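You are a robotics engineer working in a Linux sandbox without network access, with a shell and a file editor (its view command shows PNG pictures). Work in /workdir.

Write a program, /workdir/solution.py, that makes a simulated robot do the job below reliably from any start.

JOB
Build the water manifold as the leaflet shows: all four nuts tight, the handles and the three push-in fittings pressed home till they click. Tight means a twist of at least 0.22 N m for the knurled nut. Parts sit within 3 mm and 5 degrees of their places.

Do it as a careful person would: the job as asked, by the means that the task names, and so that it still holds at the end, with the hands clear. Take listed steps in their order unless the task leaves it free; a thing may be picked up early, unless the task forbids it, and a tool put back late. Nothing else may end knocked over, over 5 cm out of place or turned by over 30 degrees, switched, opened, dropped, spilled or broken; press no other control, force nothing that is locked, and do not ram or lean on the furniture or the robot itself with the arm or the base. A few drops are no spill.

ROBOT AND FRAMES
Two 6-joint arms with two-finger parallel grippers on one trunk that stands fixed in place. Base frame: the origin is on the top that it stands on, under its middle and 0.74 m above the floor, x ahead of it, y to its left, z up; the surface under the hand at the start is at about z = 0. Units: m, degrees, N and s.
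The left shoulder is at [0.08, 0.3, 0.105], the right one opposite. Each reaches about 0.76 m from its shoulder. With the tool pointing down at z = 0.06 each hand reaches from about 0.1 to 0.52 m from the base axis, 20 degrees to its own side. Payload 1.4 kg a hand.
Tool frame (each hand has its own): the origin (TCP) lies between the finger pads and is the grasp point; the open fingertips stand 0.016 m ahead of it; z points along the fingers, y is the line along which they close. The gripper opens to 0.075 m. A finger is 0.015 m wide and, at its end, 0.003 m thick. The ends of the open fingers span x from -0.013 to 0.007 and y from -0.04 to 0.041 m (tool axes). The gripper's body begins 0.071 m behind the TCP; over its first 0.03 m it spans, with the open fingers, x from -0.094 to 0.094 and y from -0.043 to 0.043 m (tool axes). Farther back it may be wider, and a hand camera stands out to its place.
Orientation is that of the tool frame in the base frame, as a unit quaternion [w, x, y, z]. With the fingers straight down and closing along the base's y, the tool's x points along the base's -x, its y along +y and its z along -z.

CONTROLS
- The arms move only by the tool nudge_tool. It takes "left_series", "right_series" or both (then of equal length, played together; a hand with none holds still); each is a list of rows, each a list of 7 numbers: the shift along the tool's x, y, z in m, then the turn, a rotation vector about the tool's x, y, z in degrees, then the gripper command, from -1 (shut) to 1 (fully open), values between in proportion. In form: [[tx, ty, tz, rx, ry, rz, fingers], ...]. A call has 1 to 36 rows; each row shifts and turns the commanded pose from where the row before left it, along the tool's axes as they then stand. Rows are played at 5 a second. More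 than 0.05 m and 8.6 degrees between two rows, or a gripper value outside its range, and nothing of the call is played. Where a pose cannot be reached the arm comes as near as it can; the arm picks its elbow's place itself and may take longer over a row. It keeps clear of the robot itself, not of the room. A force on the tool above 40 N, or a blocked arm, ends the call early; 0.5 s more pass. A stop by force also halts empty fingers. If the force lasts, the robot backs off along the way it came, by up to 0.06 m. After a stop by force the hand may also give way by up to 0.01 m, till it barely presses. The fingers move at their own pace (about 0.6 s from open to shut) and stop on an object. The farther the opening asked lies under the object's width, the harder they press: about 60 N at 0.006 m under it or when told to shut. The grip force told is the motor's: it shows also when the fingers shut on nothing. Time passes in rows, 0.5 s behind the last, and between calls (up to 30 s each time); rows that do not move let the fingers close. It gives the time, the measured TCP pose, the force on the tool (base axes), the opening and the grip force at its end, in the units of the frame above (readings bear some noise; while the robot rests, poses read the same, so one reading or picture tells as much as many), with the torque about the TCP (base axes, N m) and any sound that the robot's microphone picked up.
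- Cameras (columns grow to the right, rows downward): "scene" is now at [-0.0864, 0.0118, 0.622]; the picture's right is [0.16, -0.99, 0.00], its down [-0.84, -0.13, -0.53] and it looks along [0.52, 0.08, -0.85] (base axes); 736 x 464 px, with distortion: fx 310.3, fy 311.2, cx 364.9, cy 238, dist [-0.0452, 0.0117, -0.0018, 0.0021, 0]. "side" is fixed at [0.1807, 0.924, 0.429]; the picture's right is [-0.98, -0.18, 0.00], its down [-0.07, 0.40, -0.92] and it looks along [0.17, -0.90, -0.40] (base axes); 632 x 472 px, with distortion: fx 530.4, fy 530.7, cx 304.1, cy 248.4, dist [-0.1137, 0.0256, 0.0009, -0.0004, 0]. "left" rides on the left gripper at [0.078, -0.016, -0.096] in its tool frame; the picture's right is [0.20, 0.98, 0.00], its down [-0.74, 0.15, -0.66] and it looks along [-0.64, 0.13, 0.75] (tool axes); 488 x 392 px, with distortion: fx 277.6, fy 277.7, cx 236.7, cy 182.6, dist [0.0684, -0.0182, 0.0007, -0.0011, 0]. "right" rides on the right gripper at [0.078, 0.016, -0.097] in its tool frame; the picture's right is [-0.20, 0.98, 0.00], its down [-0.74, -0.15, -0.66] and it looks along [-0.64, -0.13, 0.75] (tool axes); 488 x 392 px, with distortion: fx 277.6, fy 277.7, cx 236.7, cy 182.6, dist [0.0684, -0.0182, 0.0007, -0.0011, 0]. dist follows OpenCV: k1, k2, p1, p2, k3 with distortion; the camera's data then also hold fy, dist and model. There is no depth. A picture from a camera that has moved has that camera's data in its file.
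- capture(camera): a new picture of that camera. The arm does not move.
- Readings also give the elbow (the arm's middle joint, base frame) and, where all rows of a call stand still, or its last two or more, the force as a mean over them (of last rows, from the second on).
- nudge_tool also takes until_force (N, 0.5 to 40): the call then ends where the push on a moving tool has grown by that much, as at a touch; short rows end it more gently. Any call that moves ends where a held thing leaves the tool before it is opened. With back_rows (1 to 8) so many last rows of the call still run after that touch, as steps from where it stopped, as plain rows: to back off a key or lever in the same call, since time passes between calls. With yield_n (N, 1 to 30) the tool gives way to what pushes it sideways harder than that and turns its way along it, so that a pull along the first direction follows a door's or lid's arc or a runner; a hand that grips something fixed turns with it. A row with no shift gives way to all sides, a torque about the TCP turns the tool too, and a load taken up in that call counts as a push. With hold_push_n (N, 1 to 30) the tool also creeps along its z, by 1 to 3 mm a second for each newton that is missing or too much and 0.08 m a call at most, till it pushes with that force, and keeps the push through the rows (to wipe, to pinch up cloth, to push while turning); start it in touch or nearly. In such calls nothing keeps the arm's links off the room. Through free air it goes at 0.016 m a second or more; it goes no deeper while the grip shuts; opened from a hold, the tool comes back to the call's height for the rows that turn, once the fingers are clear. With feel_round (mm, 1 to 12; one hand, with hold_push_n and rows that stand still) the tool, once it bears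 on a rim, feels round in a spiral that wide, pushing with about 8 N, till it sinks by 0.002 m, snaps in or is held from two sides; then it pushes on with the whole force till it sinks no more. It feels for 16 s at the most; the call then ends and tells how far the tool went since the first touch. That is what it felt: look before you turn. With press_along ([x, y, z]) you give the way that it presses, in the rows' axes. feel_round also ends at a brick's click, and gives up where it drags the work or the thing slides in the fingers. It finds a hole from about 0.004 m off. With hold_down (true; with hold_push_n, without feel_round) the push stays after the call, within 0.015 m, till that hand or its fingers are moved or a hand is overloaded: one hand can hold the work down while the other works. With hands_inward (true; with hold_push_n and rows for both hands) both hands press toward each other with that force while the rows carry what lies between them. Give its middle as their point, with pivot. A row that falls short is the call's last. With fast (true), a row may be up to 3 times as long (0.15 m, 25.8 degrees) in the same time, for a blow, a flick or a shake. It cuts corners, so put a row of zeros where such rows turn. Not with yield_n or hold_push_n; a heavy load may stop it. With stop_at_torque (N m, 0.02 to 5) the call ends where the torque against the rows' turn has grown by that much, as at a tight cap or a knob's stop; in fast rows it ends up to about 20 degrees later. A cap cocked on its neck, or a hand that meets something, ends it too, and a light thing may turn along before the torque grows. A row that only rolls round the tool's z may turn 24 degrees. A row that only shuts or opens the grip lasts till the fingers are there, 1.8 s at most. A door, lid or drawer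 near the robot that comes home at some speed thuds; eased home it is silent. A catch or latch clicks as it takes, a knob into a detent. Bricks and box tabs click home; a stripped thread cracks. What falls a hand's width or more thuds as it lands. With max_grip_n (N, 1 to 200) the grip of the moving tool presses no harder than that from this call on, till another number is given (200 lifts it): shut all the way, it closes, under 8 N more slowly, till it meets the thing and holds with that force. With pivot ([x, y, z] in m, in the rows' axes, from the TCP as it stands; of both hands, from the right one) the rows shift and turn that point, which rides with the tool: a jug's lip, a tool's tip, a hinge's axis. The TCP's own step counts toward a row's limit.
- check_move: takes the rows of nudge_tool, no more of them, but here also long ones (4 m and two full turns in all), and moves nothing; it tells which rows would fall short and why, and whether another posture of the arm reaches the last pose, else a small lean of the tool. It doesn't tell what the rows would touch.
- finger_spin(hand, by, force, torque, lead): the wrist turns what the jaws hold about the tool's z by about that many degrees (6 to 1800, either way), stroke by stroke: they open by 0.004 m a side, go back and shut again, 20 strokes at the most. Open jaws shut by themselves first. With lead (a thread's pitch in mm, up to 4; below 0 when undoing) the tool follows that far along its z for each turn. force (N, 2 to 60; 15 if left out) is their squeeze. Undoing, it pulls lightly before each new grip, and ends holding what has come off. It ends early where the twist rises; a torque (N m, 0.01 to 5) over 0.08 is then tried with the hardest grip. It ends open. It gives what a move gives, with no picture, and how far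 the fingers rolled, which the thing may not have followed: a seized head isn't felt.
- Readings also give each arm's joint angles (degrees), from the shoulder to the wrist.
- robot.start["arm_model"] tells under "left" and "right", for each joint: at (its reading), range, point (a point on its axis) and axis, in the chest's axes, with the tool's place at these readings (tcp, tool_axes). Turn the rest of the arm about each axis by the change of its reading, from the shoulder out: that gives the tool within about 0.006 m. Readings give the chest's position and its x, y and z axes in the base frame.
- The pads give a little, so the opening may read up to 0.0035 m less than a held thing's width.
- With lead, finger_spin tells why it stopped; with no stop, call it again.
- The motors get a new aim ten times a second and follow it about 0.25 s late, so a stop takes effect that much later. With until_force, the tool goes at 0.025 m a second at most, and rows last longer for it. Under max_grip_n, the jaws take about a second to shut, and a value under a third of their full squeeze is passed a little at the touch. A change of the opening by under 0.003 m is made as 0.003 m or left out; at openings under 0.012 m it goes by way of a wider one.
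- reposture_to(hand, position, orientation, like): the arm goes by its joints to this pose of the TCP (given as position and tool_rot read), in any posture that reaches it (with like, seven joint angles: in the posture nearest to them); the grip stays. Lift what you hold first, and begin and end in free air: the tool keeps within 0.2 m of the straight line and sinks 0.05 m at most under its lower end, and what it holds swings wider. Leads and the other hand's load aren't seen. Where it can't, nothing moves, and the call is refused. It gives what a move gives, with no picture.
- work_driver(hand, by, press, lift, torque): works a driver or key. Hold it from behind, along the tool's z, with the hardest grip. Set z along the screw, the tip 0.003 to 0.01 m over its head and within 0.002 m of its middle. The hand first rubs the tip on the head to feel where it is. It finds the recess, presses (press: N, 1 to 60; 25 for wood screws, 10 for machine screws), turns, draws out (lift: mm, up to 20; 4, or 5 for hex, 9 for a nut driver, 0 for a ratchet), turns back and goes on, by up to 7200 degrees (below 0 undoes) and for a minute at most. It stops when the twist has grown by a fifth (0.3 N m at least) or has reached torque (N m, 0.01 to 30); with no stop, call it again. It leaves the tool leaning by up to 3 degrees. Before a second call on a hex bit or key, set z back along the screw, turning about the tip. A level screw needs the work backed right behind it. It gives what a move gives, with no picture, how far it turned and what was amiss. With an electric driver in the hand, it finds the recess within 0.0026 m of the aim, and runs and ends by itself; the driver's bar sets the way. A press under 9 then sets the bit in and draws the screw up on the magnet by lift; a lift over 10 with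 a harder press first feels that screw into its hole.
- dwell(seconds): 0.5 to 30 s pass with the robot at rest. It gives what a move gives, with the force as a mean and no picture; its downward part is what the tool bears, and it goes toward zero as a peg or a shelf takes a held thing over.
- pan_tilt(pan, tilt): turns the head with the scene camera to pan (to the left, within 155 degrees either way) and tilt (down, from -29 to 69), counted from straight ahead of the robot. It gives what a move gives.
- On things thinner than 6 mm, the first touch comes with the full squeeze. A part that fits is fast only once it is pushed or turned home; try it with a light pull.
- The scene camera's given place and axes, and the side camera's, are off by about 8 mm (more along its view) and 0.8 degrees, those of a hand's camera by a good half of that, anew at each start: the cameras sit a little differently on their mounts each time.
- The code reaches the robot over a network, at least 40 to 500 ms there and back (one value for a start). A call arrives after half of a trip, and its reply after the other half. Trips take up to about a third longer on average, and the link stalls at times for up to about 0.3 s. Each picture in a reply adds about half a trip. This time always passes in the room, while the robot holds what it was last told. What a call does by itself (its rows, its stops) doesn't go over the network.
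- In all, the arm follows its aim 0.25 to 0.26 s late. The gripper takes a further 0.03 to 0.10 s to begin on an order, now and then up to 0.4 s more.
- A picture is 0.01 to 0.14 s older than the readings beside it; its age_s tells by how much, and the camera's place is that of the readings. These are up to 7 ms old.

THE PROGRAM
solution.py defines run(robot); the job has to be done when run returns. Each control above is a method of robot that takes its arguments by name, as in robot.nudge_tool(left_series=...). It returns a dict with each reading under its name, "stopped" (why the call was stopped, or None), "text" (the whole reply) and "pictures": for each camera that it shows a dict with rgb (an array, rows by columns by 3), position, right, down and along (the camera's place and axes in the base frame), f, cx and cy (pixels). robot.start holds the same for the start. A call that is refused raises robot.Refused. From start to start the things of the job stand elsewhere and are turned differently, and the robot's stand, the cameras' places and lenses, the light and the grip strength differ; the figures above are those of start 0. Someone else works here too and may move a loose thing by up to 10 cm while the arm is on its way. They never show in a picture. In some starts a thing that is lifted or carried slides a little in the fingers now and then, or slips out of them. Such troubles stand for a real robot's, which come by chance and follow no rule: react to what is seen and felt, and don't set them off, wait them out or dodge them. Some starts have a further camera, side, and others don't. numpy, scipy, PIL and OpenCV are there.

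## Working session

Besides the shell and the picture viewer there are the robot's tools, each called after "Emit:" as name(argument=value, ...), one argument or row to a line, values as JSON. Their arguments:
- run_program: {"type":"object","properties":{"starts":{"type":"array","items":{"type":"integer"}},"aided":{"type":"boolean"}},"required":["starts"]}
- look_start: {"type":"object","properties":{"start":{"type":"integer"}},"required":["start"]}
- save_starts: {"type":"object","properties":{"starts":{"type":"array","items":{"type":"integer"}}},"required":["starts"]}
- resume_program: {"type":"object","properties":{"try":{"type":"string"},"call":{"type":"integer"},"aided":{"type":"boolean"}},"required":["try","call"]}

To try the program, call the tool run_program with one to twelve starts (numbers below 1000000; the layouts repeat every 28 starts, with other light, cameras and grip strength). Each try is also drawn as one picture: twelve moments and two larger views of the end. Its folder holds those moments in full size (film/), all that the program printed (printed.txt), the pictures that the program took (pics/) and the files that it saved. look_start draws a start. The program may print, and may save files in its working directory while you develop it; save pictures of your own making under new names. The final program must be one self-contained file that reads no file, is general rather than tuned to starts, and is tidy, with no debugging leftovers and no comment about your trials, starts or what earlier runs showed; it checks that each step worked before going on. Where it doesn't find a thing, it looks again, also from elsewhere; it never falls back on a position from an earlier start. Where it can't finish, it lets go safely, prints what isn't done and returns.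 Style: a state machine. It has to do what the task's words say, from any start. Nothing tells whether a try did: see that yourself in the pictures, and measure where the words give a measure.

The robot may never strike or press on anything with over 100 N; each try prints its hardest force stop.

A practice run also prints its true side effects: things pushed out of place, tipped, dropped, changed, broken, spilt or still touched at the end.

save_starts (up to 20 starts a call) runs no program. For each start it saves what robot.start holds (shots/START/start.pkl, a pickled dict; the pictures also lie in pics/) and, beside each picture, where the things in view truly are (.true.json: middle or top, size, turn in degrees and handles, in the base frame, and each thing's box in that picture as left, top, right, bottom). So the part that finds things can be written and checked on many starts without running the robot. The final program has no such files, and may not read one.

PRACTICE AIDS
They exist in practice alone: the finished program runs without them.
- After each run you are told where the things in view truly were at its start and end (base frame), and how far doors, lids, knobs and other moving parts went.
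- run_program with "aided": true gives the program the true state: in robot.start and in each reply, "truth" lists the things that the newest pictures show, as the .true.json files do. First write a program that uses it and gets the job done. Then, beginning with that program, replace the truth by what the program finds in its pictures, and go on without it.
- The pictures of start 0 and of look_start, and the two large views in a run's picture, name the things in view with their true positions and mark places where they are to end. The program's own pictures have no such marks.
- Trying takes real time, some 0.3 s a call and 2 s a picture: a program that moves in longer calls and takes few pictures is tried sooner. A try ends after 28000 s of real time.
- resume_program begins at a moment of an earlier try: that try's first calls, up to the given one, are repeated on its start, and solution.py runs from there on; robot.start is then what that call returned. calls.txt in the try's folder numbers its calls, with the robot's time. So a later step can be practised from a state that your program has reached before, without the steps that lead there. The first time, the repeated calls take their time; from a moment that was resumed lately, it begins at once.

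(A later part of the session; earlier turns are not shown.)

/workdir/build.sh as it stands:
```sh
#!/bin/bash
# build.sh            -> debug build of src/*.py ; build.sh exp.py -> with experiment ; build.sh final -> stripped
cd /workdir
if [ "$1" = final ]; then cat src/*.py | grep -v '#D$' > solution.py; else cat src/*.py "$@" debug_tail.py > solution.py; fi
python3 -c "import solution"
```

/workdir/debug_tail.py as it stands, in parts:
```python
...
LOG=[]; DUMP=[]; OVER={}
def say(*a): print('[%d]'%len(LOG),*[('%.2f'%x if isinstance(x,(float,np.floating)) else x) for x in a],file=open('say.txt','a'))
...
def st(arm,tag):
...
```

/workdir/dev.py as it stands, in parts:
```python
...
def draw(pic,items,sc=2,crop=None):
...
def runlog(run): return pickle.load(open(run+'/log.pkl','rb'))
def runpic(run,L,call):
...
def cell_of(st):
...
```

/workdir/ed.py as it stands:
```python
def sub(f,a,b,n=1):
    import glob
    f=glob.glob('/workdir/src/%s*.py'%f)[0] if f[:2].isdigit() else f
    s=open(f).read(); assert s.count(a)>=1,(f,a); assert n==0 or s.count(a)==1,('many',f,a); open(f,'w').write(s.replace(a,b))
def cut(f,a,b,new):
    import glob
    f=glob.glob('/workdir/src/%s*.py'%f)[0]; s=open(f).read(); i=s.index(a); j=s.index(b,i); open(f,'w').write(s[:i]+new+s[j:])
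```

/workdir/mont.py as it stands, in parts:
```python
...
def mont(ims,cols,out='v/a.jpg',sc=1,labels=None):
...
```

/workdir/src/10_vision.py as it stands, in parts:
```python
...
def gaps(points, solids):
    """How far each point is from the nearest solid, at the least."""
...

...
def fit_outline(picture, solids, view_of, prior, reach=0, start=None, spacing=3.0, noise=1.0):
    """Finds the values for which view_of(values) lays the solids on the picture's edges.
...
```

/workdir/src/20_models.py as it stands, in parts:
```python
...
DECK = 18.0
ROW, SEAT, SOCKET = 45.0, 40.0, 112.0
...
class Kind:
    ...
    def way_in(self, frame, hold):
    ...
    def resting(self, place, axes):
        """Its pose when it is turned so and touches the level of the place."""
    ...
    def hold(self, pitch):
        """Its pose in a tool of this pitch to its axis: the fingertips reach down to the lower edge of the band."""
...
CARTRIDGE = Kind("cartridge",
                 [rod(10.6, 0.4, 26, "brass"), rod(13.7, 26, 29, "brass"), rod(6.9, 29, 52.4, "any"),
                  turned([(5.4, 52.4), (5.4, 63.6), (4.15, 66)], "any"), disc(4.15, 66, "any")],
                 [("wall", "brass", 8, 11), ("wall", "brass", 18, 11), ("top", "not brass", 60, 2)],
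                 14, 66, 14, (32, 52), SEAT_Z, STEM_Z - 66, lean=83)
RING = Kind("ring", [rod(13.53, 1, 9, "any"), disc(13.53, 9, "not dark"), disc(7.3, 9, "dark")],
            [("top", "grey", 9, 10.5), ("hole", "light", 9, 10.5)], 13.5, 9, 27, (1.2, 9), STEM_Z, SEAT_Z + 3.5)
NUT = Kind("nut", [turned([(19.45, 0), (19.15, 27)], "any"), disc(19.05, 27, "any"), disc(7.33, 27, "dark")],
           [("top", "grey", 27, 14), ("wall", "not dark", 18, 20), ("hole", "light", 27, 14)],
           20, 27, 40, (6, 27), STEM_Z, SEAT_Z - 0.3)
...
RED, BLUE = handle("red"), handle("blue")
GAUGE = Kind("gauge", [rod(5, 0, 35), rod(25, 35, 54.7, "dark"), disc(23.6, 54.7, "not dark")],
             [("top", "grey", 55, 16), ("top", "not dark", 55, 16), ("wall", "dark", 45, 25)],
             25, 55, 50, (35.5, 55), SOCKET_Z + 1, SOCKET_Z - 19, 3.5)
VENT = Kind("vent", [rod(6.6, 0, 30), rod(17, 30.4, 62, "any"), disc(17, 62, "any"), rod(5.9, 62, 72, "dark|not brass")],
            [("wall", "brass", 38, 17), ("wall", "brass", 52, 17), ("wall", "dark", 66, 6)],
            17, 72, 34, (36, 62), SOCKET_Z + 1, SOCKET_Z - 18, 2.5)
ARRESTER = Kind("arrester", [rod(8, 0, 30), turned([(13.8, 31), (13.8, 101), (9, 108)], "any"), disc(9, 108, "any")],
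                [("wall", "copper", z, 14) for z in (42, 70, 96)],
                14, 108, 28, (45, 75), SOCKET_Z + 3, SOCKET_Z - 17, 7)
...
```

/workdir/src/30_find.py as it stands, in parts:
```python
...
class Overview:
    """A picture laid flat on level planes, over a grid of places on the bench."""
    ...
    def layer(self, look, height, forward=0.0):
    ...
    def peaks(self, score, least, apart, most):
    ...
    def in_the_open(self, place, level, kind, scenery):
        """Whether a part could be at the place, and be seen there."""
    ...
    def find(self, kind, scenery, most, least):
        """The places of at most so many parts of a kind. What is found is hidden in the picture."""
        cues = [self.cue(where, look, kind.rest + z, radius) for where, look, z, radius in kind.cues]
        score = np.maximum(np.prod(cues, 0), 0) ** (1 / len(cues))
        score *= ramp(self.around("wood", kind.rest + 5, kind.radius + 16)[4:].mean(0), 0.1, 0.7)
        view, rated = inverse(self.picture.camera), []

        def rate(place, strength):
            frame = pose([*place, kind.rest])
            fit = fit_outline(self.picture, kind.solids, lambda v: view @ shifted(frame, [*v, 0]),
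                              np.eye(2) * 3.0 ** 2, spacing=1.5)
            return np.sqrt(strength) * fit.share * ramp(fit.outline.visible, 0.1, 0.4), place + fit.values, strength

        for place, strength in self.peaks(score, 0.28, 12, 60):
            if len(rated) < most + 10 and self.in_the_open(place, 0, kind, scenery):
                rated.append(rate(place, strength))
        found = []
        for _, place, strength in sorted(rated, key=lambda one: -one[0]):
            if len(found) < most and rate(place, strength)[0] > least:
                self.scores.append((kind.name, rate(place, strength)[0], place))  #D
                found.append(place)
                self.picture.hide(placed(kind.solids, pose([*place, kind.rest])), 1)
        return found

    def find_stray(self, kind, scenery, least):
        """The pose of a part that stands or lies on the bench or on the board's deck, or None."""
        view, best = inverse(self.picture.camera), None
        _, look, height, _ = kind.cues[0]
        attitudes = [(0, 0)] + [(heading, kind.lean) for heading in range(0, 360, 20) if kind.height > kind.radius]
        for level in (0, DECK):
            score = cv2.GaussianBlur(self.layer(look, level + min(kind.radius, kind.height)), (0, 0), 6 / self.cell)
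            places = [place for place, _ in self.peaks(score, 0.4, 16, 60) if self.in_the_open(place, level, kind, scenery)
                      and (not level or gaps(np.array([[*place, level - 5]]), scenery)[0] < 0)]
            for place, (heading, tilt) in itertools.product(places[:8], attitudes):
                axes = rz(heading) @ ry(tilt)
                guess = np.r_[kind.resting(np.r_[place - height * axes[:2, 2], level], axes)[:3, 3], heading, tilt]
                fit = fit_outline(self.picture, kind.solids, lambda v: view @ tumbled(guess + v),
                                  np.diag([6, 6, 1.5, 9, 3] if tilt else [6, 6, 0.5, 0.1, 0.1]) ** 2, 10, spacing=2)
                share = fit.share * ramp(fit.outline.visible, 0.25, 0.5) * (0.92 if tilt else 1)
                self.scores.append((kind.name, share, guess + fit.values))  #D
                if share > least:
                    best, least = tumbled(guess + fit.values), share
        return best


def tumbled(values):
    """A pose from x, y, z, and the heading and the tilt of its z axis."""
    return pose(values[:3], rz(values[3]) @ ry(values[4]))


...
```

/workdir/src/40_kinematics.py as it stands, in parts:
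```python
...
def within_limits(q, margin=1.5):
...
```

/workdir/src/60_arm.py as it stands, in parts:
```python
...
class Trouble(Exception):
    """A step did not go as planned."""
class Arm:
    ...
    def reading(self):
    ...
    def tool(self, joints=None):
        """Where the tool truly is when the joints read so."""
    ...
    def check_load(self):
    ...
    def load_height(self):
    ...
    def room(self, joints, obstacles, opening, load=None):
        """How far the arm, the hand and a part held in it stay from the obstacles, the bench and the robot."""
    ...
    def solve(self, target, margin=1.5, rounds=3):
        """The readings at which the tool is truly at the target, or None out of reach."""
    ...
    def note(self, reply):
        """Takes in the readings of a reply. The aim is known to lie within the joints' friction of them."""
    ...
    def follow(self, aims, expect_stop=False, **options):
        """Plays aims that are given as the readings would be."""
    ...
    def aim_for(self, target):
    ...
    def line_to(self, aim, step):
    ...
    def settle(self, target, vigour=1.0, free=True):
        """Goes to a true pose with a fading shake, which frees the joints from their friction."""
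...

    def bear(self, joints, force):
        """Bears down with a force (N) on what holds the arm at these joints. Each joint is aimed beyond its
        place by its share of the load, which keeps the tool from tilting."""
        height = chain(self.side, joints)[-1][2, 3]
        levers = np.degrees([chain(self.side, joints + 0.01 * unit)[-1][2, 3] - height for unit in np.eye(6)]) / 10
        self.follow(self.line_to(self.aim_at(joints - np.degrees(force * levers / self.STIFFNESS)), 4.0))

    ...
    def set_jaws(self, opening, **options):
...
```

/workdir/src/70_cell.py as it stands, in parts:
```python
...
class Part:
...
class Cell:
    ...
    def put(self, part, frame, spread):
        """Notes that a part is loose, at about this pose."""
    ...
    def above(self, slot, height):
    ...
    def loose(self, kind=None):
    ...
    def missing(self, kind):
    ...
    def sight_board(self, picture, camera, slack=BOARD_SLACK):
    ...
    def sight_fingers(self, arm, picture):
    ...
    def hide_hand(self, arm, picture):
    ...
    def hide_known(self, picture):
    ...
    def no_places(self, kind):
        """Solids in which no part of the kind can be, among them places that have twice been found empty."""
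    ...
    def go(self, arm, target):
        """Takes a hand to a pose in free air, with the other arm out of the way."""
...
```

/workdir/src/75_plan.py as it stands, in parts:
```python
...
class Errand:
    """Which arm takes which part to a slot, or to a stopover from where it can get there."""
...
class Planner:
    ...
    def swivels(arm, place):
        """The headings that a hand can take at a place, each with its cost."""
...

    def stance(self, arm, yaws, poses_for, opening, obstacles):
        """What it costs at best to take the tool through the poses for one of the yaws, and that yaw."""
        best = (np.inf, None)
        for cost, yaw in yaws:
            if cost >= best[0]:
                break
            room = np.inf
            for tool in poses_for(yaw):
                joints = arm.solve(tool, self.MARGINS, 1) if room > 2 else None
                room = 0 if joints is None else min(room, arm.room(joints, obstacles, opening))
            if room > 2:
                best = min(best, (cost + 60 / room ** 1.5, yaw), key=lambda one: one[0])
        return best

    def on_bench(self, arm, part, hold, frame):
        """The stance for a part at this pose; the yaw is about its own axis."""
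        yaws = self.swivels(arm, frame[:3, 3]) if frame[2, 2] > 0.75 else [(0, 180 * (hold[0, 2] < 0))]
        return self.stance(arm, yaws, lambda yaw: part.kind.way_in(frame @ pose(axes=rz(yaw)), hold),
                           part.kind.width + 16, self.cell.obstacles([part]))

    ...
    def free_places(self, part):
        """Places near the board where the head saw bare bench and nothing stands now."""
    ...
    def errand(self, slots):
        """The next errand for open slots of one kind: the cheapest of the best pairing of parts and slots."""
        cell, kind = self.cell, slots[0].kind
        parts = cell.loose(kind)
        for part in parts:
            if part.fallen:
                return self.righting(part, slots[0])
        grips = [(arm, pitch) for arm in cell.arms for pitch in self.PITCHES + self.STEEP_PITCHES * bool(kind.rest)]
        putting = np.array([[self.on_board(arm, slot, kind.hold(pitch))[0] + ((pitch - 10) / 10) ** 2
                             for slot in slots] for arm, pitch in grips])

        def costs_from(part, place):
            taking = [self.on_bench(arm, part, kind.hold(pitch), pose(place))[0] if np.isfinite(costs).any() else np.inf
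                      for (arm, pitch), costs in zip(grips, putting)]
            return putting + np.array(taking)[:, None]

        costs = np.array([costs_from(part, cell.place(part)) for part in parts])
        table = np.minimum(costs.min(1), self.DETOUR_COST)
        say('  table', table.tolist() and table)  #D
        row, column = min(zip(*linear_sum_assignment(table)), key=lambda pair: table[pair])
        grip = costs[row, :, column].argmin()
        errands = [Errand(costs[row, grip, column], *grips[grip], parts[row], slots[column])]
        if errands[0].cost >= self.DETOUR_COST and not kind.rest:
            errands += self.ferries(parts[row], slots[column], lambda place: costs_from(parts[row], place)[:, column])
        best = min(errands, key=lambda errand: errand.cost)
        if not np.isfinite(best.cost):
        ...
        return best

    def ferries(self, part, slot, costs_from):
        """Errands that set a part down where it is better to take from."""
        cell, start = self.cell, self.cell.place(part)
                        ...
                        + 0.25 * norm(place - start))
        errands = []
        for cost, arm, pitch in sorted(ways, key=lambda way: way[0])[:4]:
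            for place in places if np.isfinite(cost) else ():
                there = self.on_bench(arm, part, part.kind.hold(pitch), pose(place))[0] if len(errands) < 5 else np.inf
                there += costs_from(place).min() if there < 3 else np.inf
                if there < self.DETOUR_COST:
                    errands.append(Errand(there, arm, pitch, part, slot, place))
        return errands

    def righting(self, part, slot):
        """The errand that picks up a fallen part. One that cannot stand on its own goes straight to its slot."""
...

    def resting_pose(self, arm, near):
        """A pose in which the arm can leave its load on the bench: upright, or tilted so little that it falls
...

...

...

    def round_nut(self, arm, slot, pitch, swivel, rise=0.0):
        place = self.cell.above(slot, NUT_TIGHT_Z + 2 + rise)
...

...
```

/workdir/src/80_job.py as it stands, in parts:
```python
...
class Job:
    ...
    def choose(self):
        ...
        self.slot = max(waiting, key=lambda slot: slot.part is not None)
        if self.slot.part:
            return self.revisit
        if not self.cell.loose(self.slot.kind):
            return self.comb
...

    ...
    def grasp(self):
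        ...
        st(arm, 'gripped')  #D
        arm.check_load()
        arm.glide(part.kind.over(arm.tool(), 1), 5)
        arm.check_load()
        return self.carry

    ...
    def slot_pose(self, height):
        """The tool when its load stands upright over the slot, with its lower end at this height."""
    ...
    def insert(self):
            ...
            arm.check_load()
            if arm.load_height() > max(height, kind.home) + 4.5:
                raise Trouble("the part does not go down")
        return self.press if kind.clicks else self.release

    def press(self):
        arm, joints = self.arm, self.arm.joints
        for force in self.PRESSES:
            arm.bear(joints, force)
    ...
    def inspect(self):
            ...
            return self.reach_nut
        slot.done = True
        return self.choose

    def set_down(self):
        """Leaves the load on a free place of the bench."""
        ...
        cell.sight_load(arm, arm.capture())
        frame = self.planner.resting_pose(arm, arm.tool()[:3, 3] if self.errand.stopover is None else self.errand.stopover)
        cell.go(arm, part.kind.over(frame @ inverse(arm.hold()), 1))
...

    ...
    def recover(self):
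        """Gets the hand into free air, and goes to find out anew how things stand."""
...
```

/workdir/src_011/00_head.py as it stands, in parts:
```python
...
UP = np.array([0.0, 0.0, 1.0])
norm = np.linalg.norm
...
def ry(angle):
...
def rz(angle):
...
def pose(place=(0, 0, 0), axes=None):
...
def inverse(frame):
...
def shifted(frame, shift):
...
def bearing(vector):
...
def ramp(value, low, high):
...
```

```bash
cd /workdir && cat > t.py <<'EOF'
from ed import *
sub('75','180 * (hold[0, 2] < 0)','180 * (hold[0, 2] > 0)')
cut('75','    def resting_pose(','    def round_nut(','''    def resting_pose(self, arm, part, hold, place, upright=True):
        """A pose in which the arm can leave a part at the place, or None. Upright, it may tilt so little that
        it falls on its foot; otherwise it lies so that it can be stood up next."""
        kind, obstacles, way = part.kind, self.cell.obstacles([part]), -np.sign(hold[0, 2])
        holds = [hold] + [kind.hold(self.RIGHTING_PITCHES[int(way < 0)])] * (not upright)
        for tilt in bearing([kind.height / 2, kind.radius]) * np.array([0, 0.2, 0.4]) if upright else [kind.lean]:
            def frame(yaw):
                return kind.resting(place, rz(yaw) @ ry(way * tilt))

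            def poses_for(yaw):
                return [tool for one in holds for tool in kind.way_in(frame(yaw), one)]

            _, yaw = self.stance(arm, self.swivels(arm, place), poses_for, kind.width + 16, obstacles, 13)
            if yaw is not None:
                return frame(yaw)
        return None

    def leaving_pose(self, arm, near):
        """The nearest resting pose for the arm's load."""
        places = sorted(self.free_places(arm.load), key=lambda place: norm(place - near))
        for upright, place in itertools.product([True] * (not arm.load.kind.rest) + [False], places[:6] + places[6::5]):
            frame = self.resting_pose(arm, arm.load, arm.hold(), place, upright)
            if frame is not None:
                return frame
        raise Trouble("there is no free place in reach")

''')
sub('75','poses_for, opening, obstacles):','poses_for, opening, obstacles, least=2):')
sub('75','if room > 2 else None','if room > least else None'); sub('75','            if room > 2:','            if room > least:')
cut('75','        errands = []\n        for cost, arm, pitch in sorted(ways','    def righting','''        for cost, arm, pitch in sorted(ways, key=lambda way: way[0])[:4]:
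            for place in places if np.isfinite(cost) else ():
                if self.resting_pose(arm, part, part.kind.hold(pitch), place) is not None and costs_from(place).min() < 5:
                    return Errand(cost + 3, arm, pitch, part, slot, place)
        return Errand()

''')
sub('75','''    def ferries(self, part, slot, costs_from):
        """Errands that set a part''','''    def ferry(self, part, slot, costs_from):
        """The errand that sets a part''')
sub('75','errands += self.ferries(parts[row], slots[column], lambda place: costs_from(parts[row], place)[:, column])','errands += [self.ferry(parts[row], slots[column], lambda place: costs_from(parts[row], place)[:, column])]')
sub('80','self.planner.resting_pose(','self.planner.leaving_pose(')
EOF
python3 t.py; ./build.sh && python3 dry.py 26 19 12 7; cat > t.py <<'EOF'
from dev import *
import types
run='runs/011_start19'; L=runlog(run); ims=[]
for c in (117,124,126,131,133):
    while L['log'][c-1][0]!='capture': c+=1
    p=runpic(run,L,c); cell=cell_of(19); arm=[a for a in cell.arms if a.name==p.name][0]
    cell.parts=[q for q in cell.parts if q.kind is not CARTRIDGE]
    for x,y in ((ROW,SEAT),(-ROW,SEAT),(-ROW,-SEAT)): cell.parts.append(Part(CARTRIDGE,pose([x,y,CARTRIDGE.home])))
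    cell.belief.put('board',[8,8,1],cell.belief['board'].copy())
    for k in [k for k in range(7,26) if L['log'][k-1][0]=='capture']+[c]:
        q=runpic(run,L,k)
        if q.name!=arm.name: continue
        arm.note(L['log'][k-2][2])
        if arm.nominal_mount is None: arm.nominal_mount=inverse(arm.reading())@q.given
        cell.sight_fingers(arm,q); cell.sight_board(cell.hide_hand(arm,q),arm.camera)
    t=time.time(); view=Overview(q,np.array([386,76.])-170,np.array([386,76.])+170,2.); cell.hide_known(q)
    f=view.find_stray(CARTRIDGE,cell.no_places(CARTRIDGE),.55); print(c,time.time()-t,len(view.scores),sorted(view.scores,key=lambda s:-s[1])[:5])
    ims.append(draw(q,[(CARTRIDGE.solids,inverse(q.camera)@f)] if f is not None else [],1))
mont(ims,3)
EOF
python3 t.py | sed "s/'cartridge', np.float64//g"
```

```text
26: t1422 n437 p127 cpu29 lack[] r10 r10 r10 r15 r10 r10 r30(9) r0F(6) r10 r10 r10 r10 r25(9) r30 r48F(29) r10 r25 r30(8) l20 r15 r25 right0110-110
19: t1602 n464 p127 cpu38 lack[] r10 r10 l10 l15 r10 r10 r10 l10 r10 l10 r10 l15 r25 r0F r10 l10 l-10F(11) r10 l10 r10 r10 left0110-110 right0110-110
12: t1367 n430 p127 cpu28 lack[] r10 r10 r20 r30(6) r10 r10 r10 r25(7) r10 r10 r20 r20 r35F(13) r10 r43F(15) r10 r10 r15 r15 r10 r25 right0110-110
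7: t1504 n435 p117 cpu34 lack[] r10 l10 l10 r10 l10 r10 r15 l15(6) r10 l10 l15 r10 r10 r10 l-10F(9) r10 l10 r10 r10 left0110-110 right0110-110
117 0.4479091167449951 57 [((0.4150785005961149), array([404.028,  27.516,  10.233, 241.378,  80.93 ])), ((0.35169435040775315), array([412.64 ,  21.915,  10.798, 226.839,  80.282])), ((0.3263212374437416), array([401.257,  22.854,  10.769, 243.821,  82.621])), ((0.31575958035946755), array([401.5  ,  21.091,   9.178, 257.98 ,  83.78 ])), ((0.3119444045208417), array([419.143,   9.61 ,  10.382, 161.275,  81.484]))]
124 0.5962991714477539 76 [((0.6713437450028509), array([392.214,  33.755,  10.212, 257.724,  82.613])), ((0.6544939401010949), array([391.674,  33.466,  10.729, 257.214,  82.386])), ((0.40126781639269704), array([396.921,  40.239,  10.814, 239.275,  83.234])), ((0.39303985026452865), array([392.181,  30.959,  11.18 , 242.737,  83.364])), ((0.37244453507130615), array([378.872,  33.494,   9.999, 277.643,  85.663]))]
126 0.4346778392791748 57 [((0.722612569006168), array([391.119,  29.131,  10.671, 257.22 ,  82.119])), ((0.4919240131921634), array([395.557,  26.601,  10.669, 246.879,  81.036])), ((0.4814518737000049), array([383.06 ,  28.296,  10.695, 273.595,  80.633])), ((0.4604989759710502), array([396.322,  25.575,  11.715, 244.826,  82.506])), ((0.4231906013604086), array([381.5  ,  25.561,  11.551, 276.127,  82.769]))]
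131 0.5670280456542969 76 [((0.3678676982434546), array([414.674,  20.237,  11.341, 158.393,  84.01 ])), ((0.30928544269606323), array([408.431,   8.584,  10.891, 145.88 ,  83.871])), ((0.30868604012486117), array([392.256,   8.474,  11.145, 100.439,  81.721])), ((0.30768292374796496), array([401.662,   1.384,  10.301, 118.907,  83.127])), ((0.30068880587135205), array([393.968,   6.379,  10.046, 100.243,  82.521]))]
133 0.013288736343383789 0 []
```

```bash
cd /workdir && cat > t.py <<'EOF'
from ed import *
cut('30','        view, best = inverse(self.picture.camera), None\n        _, look','def tumbled','''        view, rated = inverse(self.picture.camera), []
        _, look, height, _ = kind.cues[0]
        attitudes = [(0, 0)] + [(heading, kind.lean) for heading in range(0, 360, 12) if kind.height > kind.radius]

        def rate(guess):
            spread = [6, 6, 1.5, 9, 3] if guess[4] > 45 else [6, 6, 0.5, 0.1, 0.1]
            fit = fit_outline(self.picture, kind.solids, lambda v: view @ tumbled(guess + v), np.diag(spread) ** 2,
                              reach=10, spacing=2)
            return fit.share * ramp(fit.outline.visible, 0.25, 0.5) * (1 - guess[4] / 1200), guess + fit.values

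        for level in (0, DECK):
            score = cv2.GaussianBlur(self.layer(look, level + min(kind.radius, kind.height)), (0, 0), 6 / self.cell)
            places = [place for place, _ in self.peaks(score, 0.4, 16, 60) if self.in_the_open(place, level, kind, scenery)
                      and (not level or gaps(np.array([[*place, level - 5]]), scenery)[0] < 0)]
            for place, (heading, tilt) in itertools.product(places[:8], attitudes):
                axes = rz(heading) @ ry(tilt)
                start = kind.resting(np.r_[place - height * axes[:2, 2], level], axes)
                rated.append(rate(np.r_[start[:3, 3], heading, tilt]))
        rated += [rate(values) for _, values in sorted(rated, key=lambda one: -one[0])[:6]]
        share, values = max(rated, key=lambda one: one[0], default=(0, None))
        say('  stray', kind.name, len(rated), share, values)  #D
        return tumbled(values) if share > least else None


''')
sub('60','''    def bear(self''','''    def stir(self, target, width):
        """Circles round a true pose, so that a load that stands on a rim finds its way in."""
        aim = self.aim_for(target)
        circles = [shifted(aim, rz(40 * row)[:, 0] * width * np.sin(np.pi * row / 32) ** 0.5) for row in range(32)]
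        self.follow(self.line_to(aim, 6.0) + circles + [aim])

    def bear(self''')
sub('80','''            arm.check_load()
            if arm.load_height() > max(height, kind.home) + 4.5:
''','''            if arm.load_height() > max(height, kind.home) + 4.5:
                arm.stir(self.slot_pose(height - 3), 4.0)
                arm.settle(self.slot_pose(height), 0.5, free=False)
                st(arm, 'stirred')  #D
            arm.check_load()
            if arm.load_height() > max(height, kind.home) + 4.5:
''')
sub('80','''        slot.done = True
        return self.choose

    def set_down''','''        slot.done = True
        return self.choose

    def set_down''')
sub('80','''        if self.slot.part:
            return self.revisit
''','''        if not any(slot.troubles for slot in waiting):
            for arm in self.cell.arms:
                arm.shyness = 0.0
        if self.slot.part:
            return self.revisit
''')
EOF
python3 t.py; cat > e5.py <<'EOF'

class Drops(Job):
    PATIENCE = 9
    def __init__(self, robot):
        super().__init__(robot)
        self.rng = rng = np.random.default_rng(int(1e6 * abs(robot.start['pictures']['scene']['position'][0])))
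        self.todo = [CARTRIDGE, CARTRIDGE, CARTRIDGE, (NUT, RED, BLUE, RING)[rng.integers(4)], (VENT, GAUGE, ARRESTER)[rng.integers(3)]]
        self.dropped = []
    def choose(self):
        cell = self.cell
        for kind in (RING, NUT, RED, BLUE, VENT, GAUGE, ARRESTER):
            if kind not in self.todo and (kind not in self.dropped or (not kind.rest and cell.missing(kind) <= 0 and not any(p.fallen for p in cell.loose(kind)))):
                for slot in cell.slots:
                    if slot.kind is kind and not self.arm.load: slot.done = True
        return super().choose()
    def give_up(self):
        say('GIVING UP ON', self.slot)
        for slot in self.cell.slots:
            if slot.kind is self.slot.kind: slot.done = True; slot.troubles = 0
        self.todo = [k for k in self.todo if k is not self.slot.kind]
        if self.arm.load: return super().give_up()
        self.recover()
        return self.choose
    def carry(self):
        cell, arm, rng = self.cell, self.arm, self.rng
        if self.todo and arm.load.kind is self.todo[0] and self.errand.stopover is None and not self.slot.troubles > 0.9:
            self.dropped.append(self.todo.pop(0))
            a = arm.tool()[:3, 3]; b = cell.above(self.slot, 0)
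            for _ in range(50):
                p = (a + rng.uniform(0.05, 0.55) * (b - a)) * [1, 1, 0] + UP * rng.uniform(45, 100)
                t = pose(p, rz(arm.heading(p) + rng.uniform(-90, 90)) @ ry(rng.choice([-20, 25]))) @ inverse(arm.hold())
                q = arm.solve(t, 3)
                if q is not None and arm.room(q, cell.obstacles(), 60, arm.load) > 15: break
            cell.go(arm, t); arm.set_jaws(arm.opening + 20); arm.set_jaws(0) if 0 else None
            arm.follow([arm.aim] * 5); arm.set_jaws(0)
            arm.check_load()
        return super().carry()
    def comb(self):
        state = super().comb()
        for t in LOG[-1][2].get('truth') or []:
            if t.get('tilt', 0) > 5: say('     truth', t['name'], t.get('centre'), t['yaw'], t['tilt'])
        return state

def run(robot):
    Drops(robot).run()
EOF
./build.sh e5.py
```

```text
(no output)
```

Emit:
run_program(
  starts=[1,4,13,19],
  aided=true,
)

```text
start 1: the program ran to its end; ended at 474 s after 173 calls; force stops 1, the hardest at 40 N; side effects: mf arrester is still touched; picture: runs/013_start1/film.png
truly, at the start (base frame, m): valve cartridge middle [0.436, 0.119, 0.033], turned -119.0 degrees; packing ring middle [0.174, 0.043, 0.005], turned -57.0 degrees; valve cartridge middle [0.39, -0.34, 0.033], turned -80.0 degrees; packing ring middle [0.186, 0.175, 0.005], turned -108.0 degrees; valve cartridge middle [0.483, 0.171, 0.033], turned -81.0 degrees; packing ring middle [0.279, 0.142, 0.005], turned -89.0 degrees; valve cartridge middle [0.339, -0.45, 0.033], turned -53.0 degrees; packing ring middle [0.357, 0.103, 0.005], turned -107.0 degrees; knurled nut middle [0.345, 0.277, 0.014], turned -54.0 degrees; valve handle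 middle [0.257, 0.38, 0.011], turned -93.0 degrees; knurled nut middle [0.214, -0.308, 0.014], turned -81.0 degrees; valve handle middle [0.356, 0.381, 0.011], turned -109.0 degrees; knurled nut middle [0.275, 0.287, 0.014], turned -86.0 degrees; valve handle middle [0.538, -0.291, 0.011], turned -81.0 degrees; knurled nut middle [0.312, -0.366, 0.014], turned -93.0 degrees; valve handle middle [0.43, -0.466, 0.011], turned -91.0 degrees
truly, at the end (base frame, m): valve cartridge middle [0.436, 0.119, 0.033], turned -119.0 degrees; packing ring middle [0.174, 0.043, 0.005], turned -57.0 degrees; valve cartridge middle [0.437, -0.184, 0.015], turned -1.0 degrees; packing ring middle [0.186, 0.175, 0.005], turned -108.0 degrees; valve cartridge middle [0.483, 0.171, 0.033], turned -81.0 degrees; packing ring middle [0.275, 0.129, 0.005], turned -102.0 degrees; valve cartridge middle [0.339, -0.45, 0.033], turned -53.0 degrees; packing ring middle [0.357, 0.103, 0.005], turned -107.0 degrees; knurled nut middle [0.345, 0.277, 0.014], turned -54.0 degrees; valve handle middle [0.302, 0.156, 0.011], turned 135.0 degrees; knurled nut middle [0.214, -0.308, 0.014], turned -81.0 degrees; valve handle middle [0.356, 0.381, 0.011], turned -109.0 degrees; knurled nut middle [0.275, 0.287, 0.014], turned -86.0 degrees; valve handle middle [0.538, -0.291, 0.011], turned -81.0 degrees; knurled nut middle [0.312, -0.366, 0.014], turned -93.0 degrees; valve handle middle [0.43, -0.466, 0.011], turned -91.0 degrees
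cartridge (hot pipe, left), carry: the fingers, 0 mm apart, do not hold the cartridge
cartridge (hot pipe, left), choose: no hand can get at the fallen cartridge
cartridge (hot pipe, left), choose: no hand can get at the fallen cartridge
cartridge (hot pipe, left), choose: no hand can get at the fallen cartridge
cartridge (hot pipe, left), choose: no hand can get at the fallen cartridge
cartridge (hot pipe, left), choose: no hand can get at the fallen cartridge
cartridge (hot pipe, left), choose: no hand can get at the fallen cartridge
cartridge (hot pipe, left), choose: no hand can get at the fallen cartridge
cartridge (hot pipe, left), choose: no hand can get at the fallen cartridge
blue handle (cold pipe, left), carry: the fingers, 0 mm apart, do not hold the blue handle
arrester (cold pipe, right), carry: the fingers, 0 mm apart, do not hold the arrester
arrester (cold pipe, right), press: the right arm fell short of its aim
arrester (cold pipe, right), recover: the right arm fell short of its aim
arrester (cold pipe, right), recover: the right arm fell short of its aim
arrester (cold pipe, right), recover: the right arm fell short of its aim
arrester (cold pipe, right), recover: the right arm fell short of its aim
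arrester (cold pipe, right), recover: the right arm fell short of its aim
arrester (cold pipe, right), recover: the right arm fell short of its aim
arrester (cold pipe, right), recover: the right arm fell short of its aim
while letting go: the right arm fell short of its aim
while letting go: there is no free place in reach
while letting go: stopped in row 21 (right hand): the force on the tool passed its limit at 40 N (the readings are from after the stop); the commanded pose is now the measured one
Not done:

start 4: the program ran to its end; ended at 1564 s after 478 calls; force stops 0; side effects: lg foot1 was pushed out of place; picture: runs/013_start4/film.png
truly, at the start (base frame, m): valve cartridge middle [0.445, 0.086, 0.033], turned -113.0 degrees; packing ring middle [0.274, 0.134, 0.005], turned -78.0 degrees; valve cartridge middle [0.372, -0.302, 0.033], turned -76.0 degrees; packing ring middle [0.263, 0.212, 0.005], turned -94.0 degrees; valve cartridge middle [0.443, 0.178, 0.033], turned -79.0 degrees; packing ring middle [0.452, -0.002, 0.005], turned -92.0 degrees; valve cartridge middle [0.411, -0.435, 0.033], turned -115.0 degrees; packing ring middle [0.374, 0.177, 0.005], turned -67.0 degrees; knurled nut middle [0.361, 0.27, 0.014], turned -88.0 degrees; valve handle middle [0.252, 0.289, 0.011], turned -81.0 degrees; knurled nut middle [0.249, -0.31, 0.014], turned -86.0 degrees; valve handle middle [0.311, 0.408, 0.011], turned -110.0 degrees; knurled nut middle [0.408, 0.386, 0.014], turned -75.0 degrees; valve handle middle [0.486, -0.306, 0.011], turned -74.0 degrees; knurled nut middle [0.321, -0.406, 0.014], turned -113.0 degrees; valve handle middle [0.476, -0.405, 0.011], turned -108.0 degrees
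truly, at the end (base frame, m): valve cartridge middle [0.445, 0.086, 0.033], turned -113.0 degrees; packing ring middle [0.274, 0.134, 0.005], turned -78.0 degrees; valve cartridge middle [0.372, -0.302, 0.033], turned -76.0 degrees; packing ring middle [0.263, 0.212, 0.005], turned -94.0 degrees; valve cartridge middle [0.443, 0.178, 0.033], turned -79.0 degrees; packing ring middle [0.452, -0.002, 0.005], turned -92.0 degrees; valve cartridge middle [0.437, -0.414, 0.015], turned -126.0 degrees; packing ring middle [0.374, 0.177, 0.005], turned -67.0 degrees; knurled nut middle [0.361, 0.27, 0.014], turned -88.0 degrees; valve handle middle [0.285, 0.092, 0.011], turned -149.0 degrees; knurled nut middle [0.249, -0.31, 0.014], turned -86.0 degrees; valve handle middle [0.311, 0.408, 0.011], turned -110.0 degrees; knurled nut middle [0.408, 0.386, 0.014], turned -75.0 degrees; valve handle middle [0.486, -0.306, 0.011], turned -74.0 degrees; knurled nut middle [0.321, -0.406, 0.014], turned -113.0 degrees; valve handle middle [0.476, -0.405, 0.011], turned -108.0 degrees
cartridge (hot pipe, right), carry: the fingers, 0 mm apart, do not hold the cartridge
cartridge (hot pipe, left), choose: no hand can get at the fallen cartridge
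cartridge (hot pipe, left), choose: no hand can get at the fallen cartridge
cartridge (hot pipe, left), choose: no hand can get at the fallen cartridge
cartridge (hot pipe, left), choose: no hand can get at the fallen cartridge
cartridge (hot pipe, left), choose: no hand can get at the fallen cartridge
cartridge (hot pipe, left), choose: no hand can get at the fallen cartridge
cartridge (hot pipe, left), choose: no hand can get at the fallen cartridge
cartridge (hot pipe, left), choose: no hand can get at the fallen cartridge
cartridge (hot pipe, left), choose: no hand can get at the fallen cartridge
cartridge (hot pipe, left), choose: no hand can get at the fallen cartridge
blue handle (cold pipe, left), carry: the fingers, 0 mm apart, do not hold the blue handle
gauge (hot pipe, right), carry: the fingers, 0 mm apart, do not hold the gauge
gauge (hot pipe, right), comb: a gauge is nowhere in sight
gauge (hot pipe, right), choose: no hand can get at the fallen gauge
gauge (hot pipe, right), grasp: the part is gone from under the hand
gauge (hot pipe, right), choose: no hand can get at the fallen gauge
gauge (hot pipe, right), choose: no hand can get at the fallen gauge

start 13: the program ran to its end; ended at 2715 s after 746 calls; force stops 0; side effects: none; picture: runs/013_start13/film.png
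truly, at the start (base frame, m): valve cartridge middle [0.431, 0.022, 0.033], turned -90.0 degrees; packing ring middle [0.103, 0.091, 0.005], turned -86.0 degrees; valve cartridge middle [0.323, -0.321, 0.033], turned -103.0 degrees; packing ring middle [0.165, 0.135, 0.005], turned -82.0 degrees; valve cartridge middle [0.323, 0.121, 0.033], turned -112.0 degrees; packing ring middle [0.265, 0.122, 0.005], turned -66.0 degrees; valve cartridge middle [0.298, -0.401, 0.033], turned -91.0 degrees; packing ring middle [0.352, 0.185, 0.005], turned -124.0 degrees; knurled nut middle [0.242, 0.273, 0.014], turned -118.0 degrees; valve handle middle [0.186, 0.342, 0.011], turned -60.0 degrees; knurled nut middle [0.231, -0.319, 0.014], turned -63.0 degrees; valve handle middle [0.206, 0.444, 0.011], turned -82.0 degrees; knurled nut middle [0.423, 0.347, 0.014], turned -72.0 degrees; valve handle middle [0.535, -0.207, 0.011], turned -59.0 degrees; knurled nut middle [0.202, -0.404, 0.014], turned -119.0 degrees; valve handle middle [0.289, -0.468, 0.011], turned -114.0 degrees
truly, at the end (base frame, m): valve cartridge middle [0.305, -0.06, 0.089], turned -111.0 degrees; packing ring middle [0.103, 0.091, 0.005], turned -86.0 degrees; valve cartridge middle [0.305, -0.14, 0.089], turned 20.0 degrees; packing ring middle [0.165, 0.135, 0.005], turned -82.0 degrees; valve cartridge middle [0.215, -0.06, 0.089], turned -100.0 degrees; packing ring middle [0.269, 0.161, 0.005], turned 109.0 degrees; valve cartridge middle [0.228, -0.415, 0.015], turned 133.0 degrees; packing ring middle [0.352, 0.185, 0.005], turned -124.0 degrees; knurled nut middle [0.242, 0.273, 0.014], turned -118.0 degrees; valve handle middle [0.186, 0.342, 0.011], turned -60.0 degrees; knurled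 nut middle [0.231, -0.319, 0.014], turned -63.0 degrees; valve handle middle [0.206, 0.444, 0.011], turned -82.0 degrees; knurled nut middle [0.423, 0.347, 0.014], turned -72.0 degrees; valve handle middle [0.535, -0.207, 0.011], turned -59.0 degrees; knurled nut middle [0.201, -0.404, 0.014], turned -119.0 degrees; valve handle middle [0.292, -0.482, 0.011], turned -105.0 degrees
cartridge (hot pipe, right), carry: the fingers, 0 mm apart, do not hold the cartridge
cartridge (cold pipe, left), carry: the fingers, 0 mm apart, do not hold the cartridge
cartridge (cold pipe, right), comb: a cartridge is nowhere in sight
cartridge (cold pipe, right), comb: a cartridge is nowhere in sight
cartridge (cold pipe, right), comb: a cartridge is nowhere in sight
ring (hot pipe, right), carry: the fingers, 0 mm apart, do not hold the ring
gauge (hot pipe, right), carry: the fingers, 0 mm apart, do not hold the gauge
gauge (hot pipe, right), grasp: the part is gone from under the hand
gauge (hot pipe, right), choose: no hand can get at the fallen gauge
gauge (hot pipe, right), choose: no hand can get at the fallen gauge
gauge (hot pipe, right), choose: no hand can get at the fallen gauge
gauge (hot pipe, right), choose: no hand can get at the fallen gauge
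gauge (hot pipe, right), choose: no hand can get at the fallen gauge
gauge (hot pipe, right), choose: no hand can get at the fallen gauge
gauge (hot pipe, right), choose: no hand can get at the fallen gauge

start 19: the program ran to its end; ended at 519 s after 165 calls; force stops 0; side effects: none; picture: runs/013_start19/film.png
truly, at the start (base frame, m): valve cartridge middle [0.425, 0.058, 0.033], turned -75.0 degrees; packing ring middle [0.13, 0.079, 0.005], turned -105.0 degrees; valve cartridge middle [0.276, -0.337, 0.033], turned -109.0 degrees; packing ring middle [0.088, 0.138, 0.005], turned -68.0 degrees; valve cartridge middle [0.379, 0.106, 0.033], turned -94.0 degrees; packing ring middle [0.166, 0.15, 0.005], turned -67.0 degrees; valve cartridge middle [0.337, -0.378, 0.033], turned -110.0 degrees; packing ring middle [0.218, 0.148, 0.005], turned -95.0 degrees; knurled nut middle [0.427, 0.185, 0.014], turned -96.0 degrees; valve handle middle [0.177, 0.26, 0.011], turned -102.0 degrees; knurled nut middle [0.191, -0.36, 0.014], turned -116.0 degrees; valve handle middle [0.148, 0.33, 0.011], turned -54.0 degrees; knurled nut middle [0.244, 0.279, 0.014], turned -56.0 degrees; valve handle middle [0.415, -0.306, 0.011], turned -53.0 degrees; knurled nut middle [0.27, -0.431, 0.014], turned -93.0 degrees; valve handle middle [0.52, -0.264, 0.011], turned -98.0 degrees
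truly, at the end (base frame, m): valve cartridge middle [0.425, 0.058, 0.033], turned -75.0 degrees; packing ring middle [0.136, 0.059, 0.005], turned -115.0 degrees; valve cartridge middle [0.269, -0.343, 0.033], turned -105.0 degrees; packing ring middle [0.088, 0.138, 0.005], turned -68.0 degrees; valve cartridge middle [0.379, 0.106, 0.033], turned -94.0 degrees; packing ring middle [0.166, 0.15, 0.005], turned -67.0 degrees; valve cartridge middle [0.234, -0.291, 0.015], turned 127.0 degrees; packing ring middle [0.218, 0.148, 0.005], turned -95.0 degrees; knurled nut middle [0.427, 0.185, 0.014], turned -96.0 degrees; valve handle middle [0.177, 0.26, 0.011], turned -102.0 degrees; knurled nut middle [0.191, -0.36, 0.014], turned -116.0 degrees; valve handle middle [0.148, 0.33, 0.011], turned -54.0 degrees; knurled nut middle [0.244, 0.279, 0.014], turned -56.0 degrees; valve handle middle [0.415, -0.306, 0.011], turned -53.0 degrees; knurled nut middle [0.27, -0.431, 0.014], turned -93.0 degrees; valve handle middle [0.52, -0.264, 0.011], turned -98.0 degrees
cartridge (hot pipe, left), carry: the fingers, 0 mm apart, do not hold the cartridge
cartridge (hot pipe, left), choose: no hand can get at the fallen cartridge
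cartridge (hot pipe, left), choose: no hand can get at the fallen cartridge
cartridge (hot pipe, left), choose: no hand can get at the fallen cartridge
cartridge (hot pipe, left), choose: no hand can get at the fallen cartridge
cartridge (hot pipe, left), choose: no hand can get at the fallen cartridge
cartridge (hot pipe, left), choose: no hand can get at the fallen cartridge
cartridge (hot pipe, left), choose: no hand can get at the fallen cartridge
cartridge (hot pipe, left), choose: no hand can get at the fallen cartridge
ring (cold pipe, right), carry: the fingers, 0 mm apart, do not hold the ring
vent (hot pipe, left), carry: the fingers, 0 mm apart, do not hold the vent
```

```bash
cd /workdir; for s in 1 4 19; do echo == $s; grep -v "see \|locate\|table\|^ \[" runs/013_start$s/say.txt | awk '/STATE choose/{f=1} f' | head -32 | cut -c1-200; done
```

```text
== 1
[23] STATE choose right cartridge (hot pipe, left) t 103.70
[23] errand 1.83 right 10 [ 396.7 -339.2    0. ] cartridge (hot pipe, left) None
[23] STATE approach right cartridge (hot pipe, left) t 103.70
[25] STATE grasp right cartridge (hot pipe, left) t 111.70
[29]   grasp err [-0.1 -0.2  0.2 -0.2  0.1 -0.1]
[30]   gripped low [ 398.5 -337.5    0.1] tilt [-0.  -0.1] lag [-0.   0.2  0.2  0.1 -0.   0. ] F [-1.6, -0.2, 0.1] T [-0.01, 0.0, 0.01] open 13.00 49.70
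[31] STATE carry right cartridge (hot pipe, left) t 125.00
[36] TROUBLE the fingers, 0 mm apart, do not hold the cartridge
[36] STATE recover right cartridge (hot pipe, left) t 139.30
[37]   forget cartridge [ 380.7 -239.6   94.5]
[39] STATE comb right cartridge (hot pipe, left) t 145.40
[42]   stray cartridge 130 0.36 [ 403.  -214.1   17.5   -0.    -0. ]
[44]   stray cartridge 99 0.64 [ 435.1 -220.5   10.6   80.    83.5]
[44]   found cartridge [ 435.5 -219.8   10.    80.1   83.6]
[44]      truth valve cartridge [0.431, -0.189, 0.015] -19.00 83
[44] STATE choose right cartridge (hot pipe, left) t 162.90
[44] TROUBLE no hand can get at the fallen cartridge
[44] STATE recover right cartridge (hot pipe, left) t 162.90
[47] STATE survey right cartridge (hot pipe, left) t 170.20
[51] STATE calibrate right cartridge (hot pipe, left) t 180.50
[51] STATE choose right cartridge (hot pipe, left) t 180.50
[51] TROUBLE no hand can get at the fallen cartridge
[51] STATE recover right cartridge (hot pipe, left) t 180.50
[54] STATE survey right cartridge (hot pipe, left) t 188.60
[57] STATE calibrate right cartridge (hot pipe, left) t 191.50
[57] STATE choose right cartridge (hot pipe, left) t 191.50
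[57] TROUBLE no hand can get at the fallen cartridge
[57] STATE recover right cartridge (hot pipe, left) t 191.50
[60] STATE survey right cartridge (hot pipe, left) t 199.80
[63] STATE calibrate right cartridge (hot pipe, left) t 202.40
[63] STATE choose right cartridge (hot pipe, left) t 202.40
[63] TROUBLE no hand can get at the fallen cartridge
== 4
[23] STATE choose right cartridge (hot pipe, left) t 98.60
[23] errand 2.00 right 10 [ 408.7 -430.5    0. ] cartridge (hot pipe, right) None
[23] STATE approach right cartridge (hot pipe, right) t 98.60
[25] STATE grasp right cartridge (hot pipe, right) t 108.30
[29]   grasp err [ 0.5 -0.1  0.7 -0.   0.1  0. ]
[30]   gripped low [ 412.7 -430.9    0. ] tilt [0. 0.] lag [ 0.2  0.1  0.5 -0.1 -0.1  0. ] F [0.6, -0.5, -0.1] T [-0.01, 0.01, 0.02] open 13.00 49.20
[31] STATE carry right cartridge (hot pipe, right) t 119.90
[35] TROUBLE the fingers, 0 mm apart, do not hold the cartridge
[35] STATE recover right cartridge (hot pipe, right) t 130.10
[37]   forget cartridge [ 392.6 -375.9   93.1]
[39] STATE comb right cartridge (hot pipe, right) t 136.30
[41]   stray cartridge 99 0.51 [ 411.  -395.1    9.5  327.1   85.8]
[43]   stray cartridge 161 0.60 [ 411.3 -392.    10.8  325.    82.5]
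[43]   found cartridge [ 411.  -392.5   10.5  -34.6   82. ]
[43]      truth valve cartridge [0.437, -0.414, 0.015] -126.00 83
[43] STATE choose right cartridge (hot pipe, right) t 148.30
[43] TROUBLE no hand can get at the fallen cartridge
[43] STATE recover right cartridge (hot pipe, left) t 148.30
[46] STATE survey right cartridge (hot pipe, left) t 155.30
[50] STATE calibrate right cartridge (hot pipe, left) t 164.30
[50] STATE choose right cartridge (hot pipe, left) t 164.30
[50] TROUBLE no hand can get at the fallen cartridge
[50] STATE recover right cartridge (hot pipe, left) t 164.30
[53] STATE survey right cartridge (hot pipe, left) t 171.30
[56] STATE calibrate right cartridge (hot pipe, left) t 174.00
[56] STATE choose right cartridge (hot pipe, left) t 174.00
[56] TROUBLE no hand can get at the fallen cartridge
[56] STATE recover right cartridge (hot pipe, left) t 174.00
[59] STATE survey right cartridge (hot pipe, left) t 181.00
[62] STATE calibrate right cartridge (hot pipe, left) t 183.70
[62] STATE choose right cartridge (hot pipe, left) t 183.70
[62] TROUBLE no hand can get at the fallen cartridge
== 19
[22] STATE choose right cartridge (hot pipe, left) t 102.50
[22] errand 1.82 right 10 [ 324.8 -383.7    0. ] cartridge (hot pipe, left) None
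[22] STATE approach right cartridge (hot pipe, left) t 102.50
[24] STATE grasp right cartridge (hot pipe, left) t 112.00
[28]   grasp err [-0.6 -0.3  0.7  0.1  0.  -0.1]
[29]   gripped low [ 320.4 -382.4   -0. ] tilt [0. 0.] lag [-0.4  0.1 -0.   0.1  0.  -0.1] F [-2.5, 1.2, 0.1] T [-0.01, -0.02, 0.04] open 12.90 51.90
[30] STATE carry right cartridge (hot pipe, left) t 125.30
[34] TROUBLE the fingers, 0 mm apart, do not hold the cartridge
[34] STATE recover right cartridge (hot pipe, left) t 136.00
[36]   forget cartridge [ 303.  -269.1   83.4]
[38] STATE comb right cartridge (hot pipe, left) t 143.10
[40]   stray cartridge 99 0.61 [ 249.1 -276.    11.9  212.1   83.8]
[40]   found cartridge [ 248.8 -276.    12.5 -148.2   83.2]
[40]      truth valve cartridge [0.234, -0.291, 0.015] 127.00 83
[40] STATE choose right cartridge (hot pipe, left) t 148.60
[40] TROUBLE no hand can get at the fallen cartridge
[40] STATE recover right cartridge (hot pipe, left) t 148.60
[43] STATE survey right cartridge (hot pipe, left) t 156.30
[47] STATE calibrate right cartridge (hot pipe, left) t 167.80
[47] STATE choose right cartridge (hot pipe, left) t 167.80
[47] TROUBLE no hand can get at the fallen cartridge
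[47] STATE recover right cartridge (hot pipe, left) t 167.80
[50] STATE survey right cartridge (hot pipe, left) t 176.60
[53] STATE calibrate right cartridge (hot pipe, left) t 179.30
[53] STATE choose right cartridge (hot pipe, left) t 179.30
[53] TROUBLE no hand can get at the fallen cartridge
[53] STATE recover right cartridge (hot pipe, left) t 179.30
[56] STATE survey right cartridge (hot pipe, left) t 187.90
[59] STATE calibrate right cartridge (hot pipe, left) t 190.80
[59] STATE choose right cartridge (hot pipe, left) t 190.80
[59] TROUBLE no hand can get at the fallen cartridge
[59] STATE recover right cartridge (hot pipe, left) t 190.80
```

```bash
cd /workdir && cat > t.py <<'EOF'
from dev import *
for st,old,v in ((1,(390,-340),[435.5,-219.8,10,80.1,83.6]),(4,(411,-435),[411,-392.5,10.5,-34.6,82]),(19,(337,-378),[248.8,-276,12.5,-148,83])):
    c=cell_of(st); P=Planner(c); p=min(c.parts,key=lambda p:norm(c.place(p)[:2]-old)); c.put(p,tumbled(np.array(v)),2); a=c.arms[1]; ob=c.obstacles([p])
    print(st,[(q.kind.name,c.place(q)[:2].round()) for q in c.parts if norm(c.place(q)-c.place(p))<130])
    for pitch in P.RIGHTING_PITCHES+P.CROSSWISE_PITCHES:
        h=p.kind.hold(pitch); out=[]
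        for T in p.kind.way_in(c.frame(p)@pose(axes=rz(180*(pitch<0))),h)[:2]:
            q=a.solve(T,-400,1); out+=[q.round(),int(within_limits(q,P.MARGINS)),round(a.room(q,ob,30))]
        print('  ',pitch,*out)
EOF
python3 t.py; python3 vw.py 013_start1 3 1.1 44 42 && cp v/a.jpg v/b1.jpg; python3 vw.py 013_start4 3 1.1 41 43 && cp v/a.jpg v/b2.jpg;python3 -c "
import cv2,numpy as np
cv2.imwrite('v/a.jpg',np.vstack([cv2.imread('v/b1.jpg'),cv2.imread('v/b2.jpg')])[:,:1080])"
```

```text
Traceback (most recent call last):
  File "/workdir/t.py", line 3, in <module>
    c=cell_of(st); P=Planner(c); p=min(c.parts,key=lambda p:norm(c.place(p)[:2]-old)); c.put(p,tumbled(np.array(v)),2); a=c.arms[1]; ob=c.obstacles([p])
  File "/workdir/dev.py", line 33, in cell_of
    b,l,P=pickle.load(open(f'/workdir/shots/{st}/layout.pkl','rb')); c=Cell(types.SimpleNamespace(start=start_of(st))); K={k.name:k for k in KINDS}
                      ~~~~^^^^^^^^^^^^^^^^^^^^^^^^^^^^^^^^^^^^^^^^
FileNotFoundError: [Errno 2] No such file or directory: '/workdir/shots/1/layout.pkl'
```

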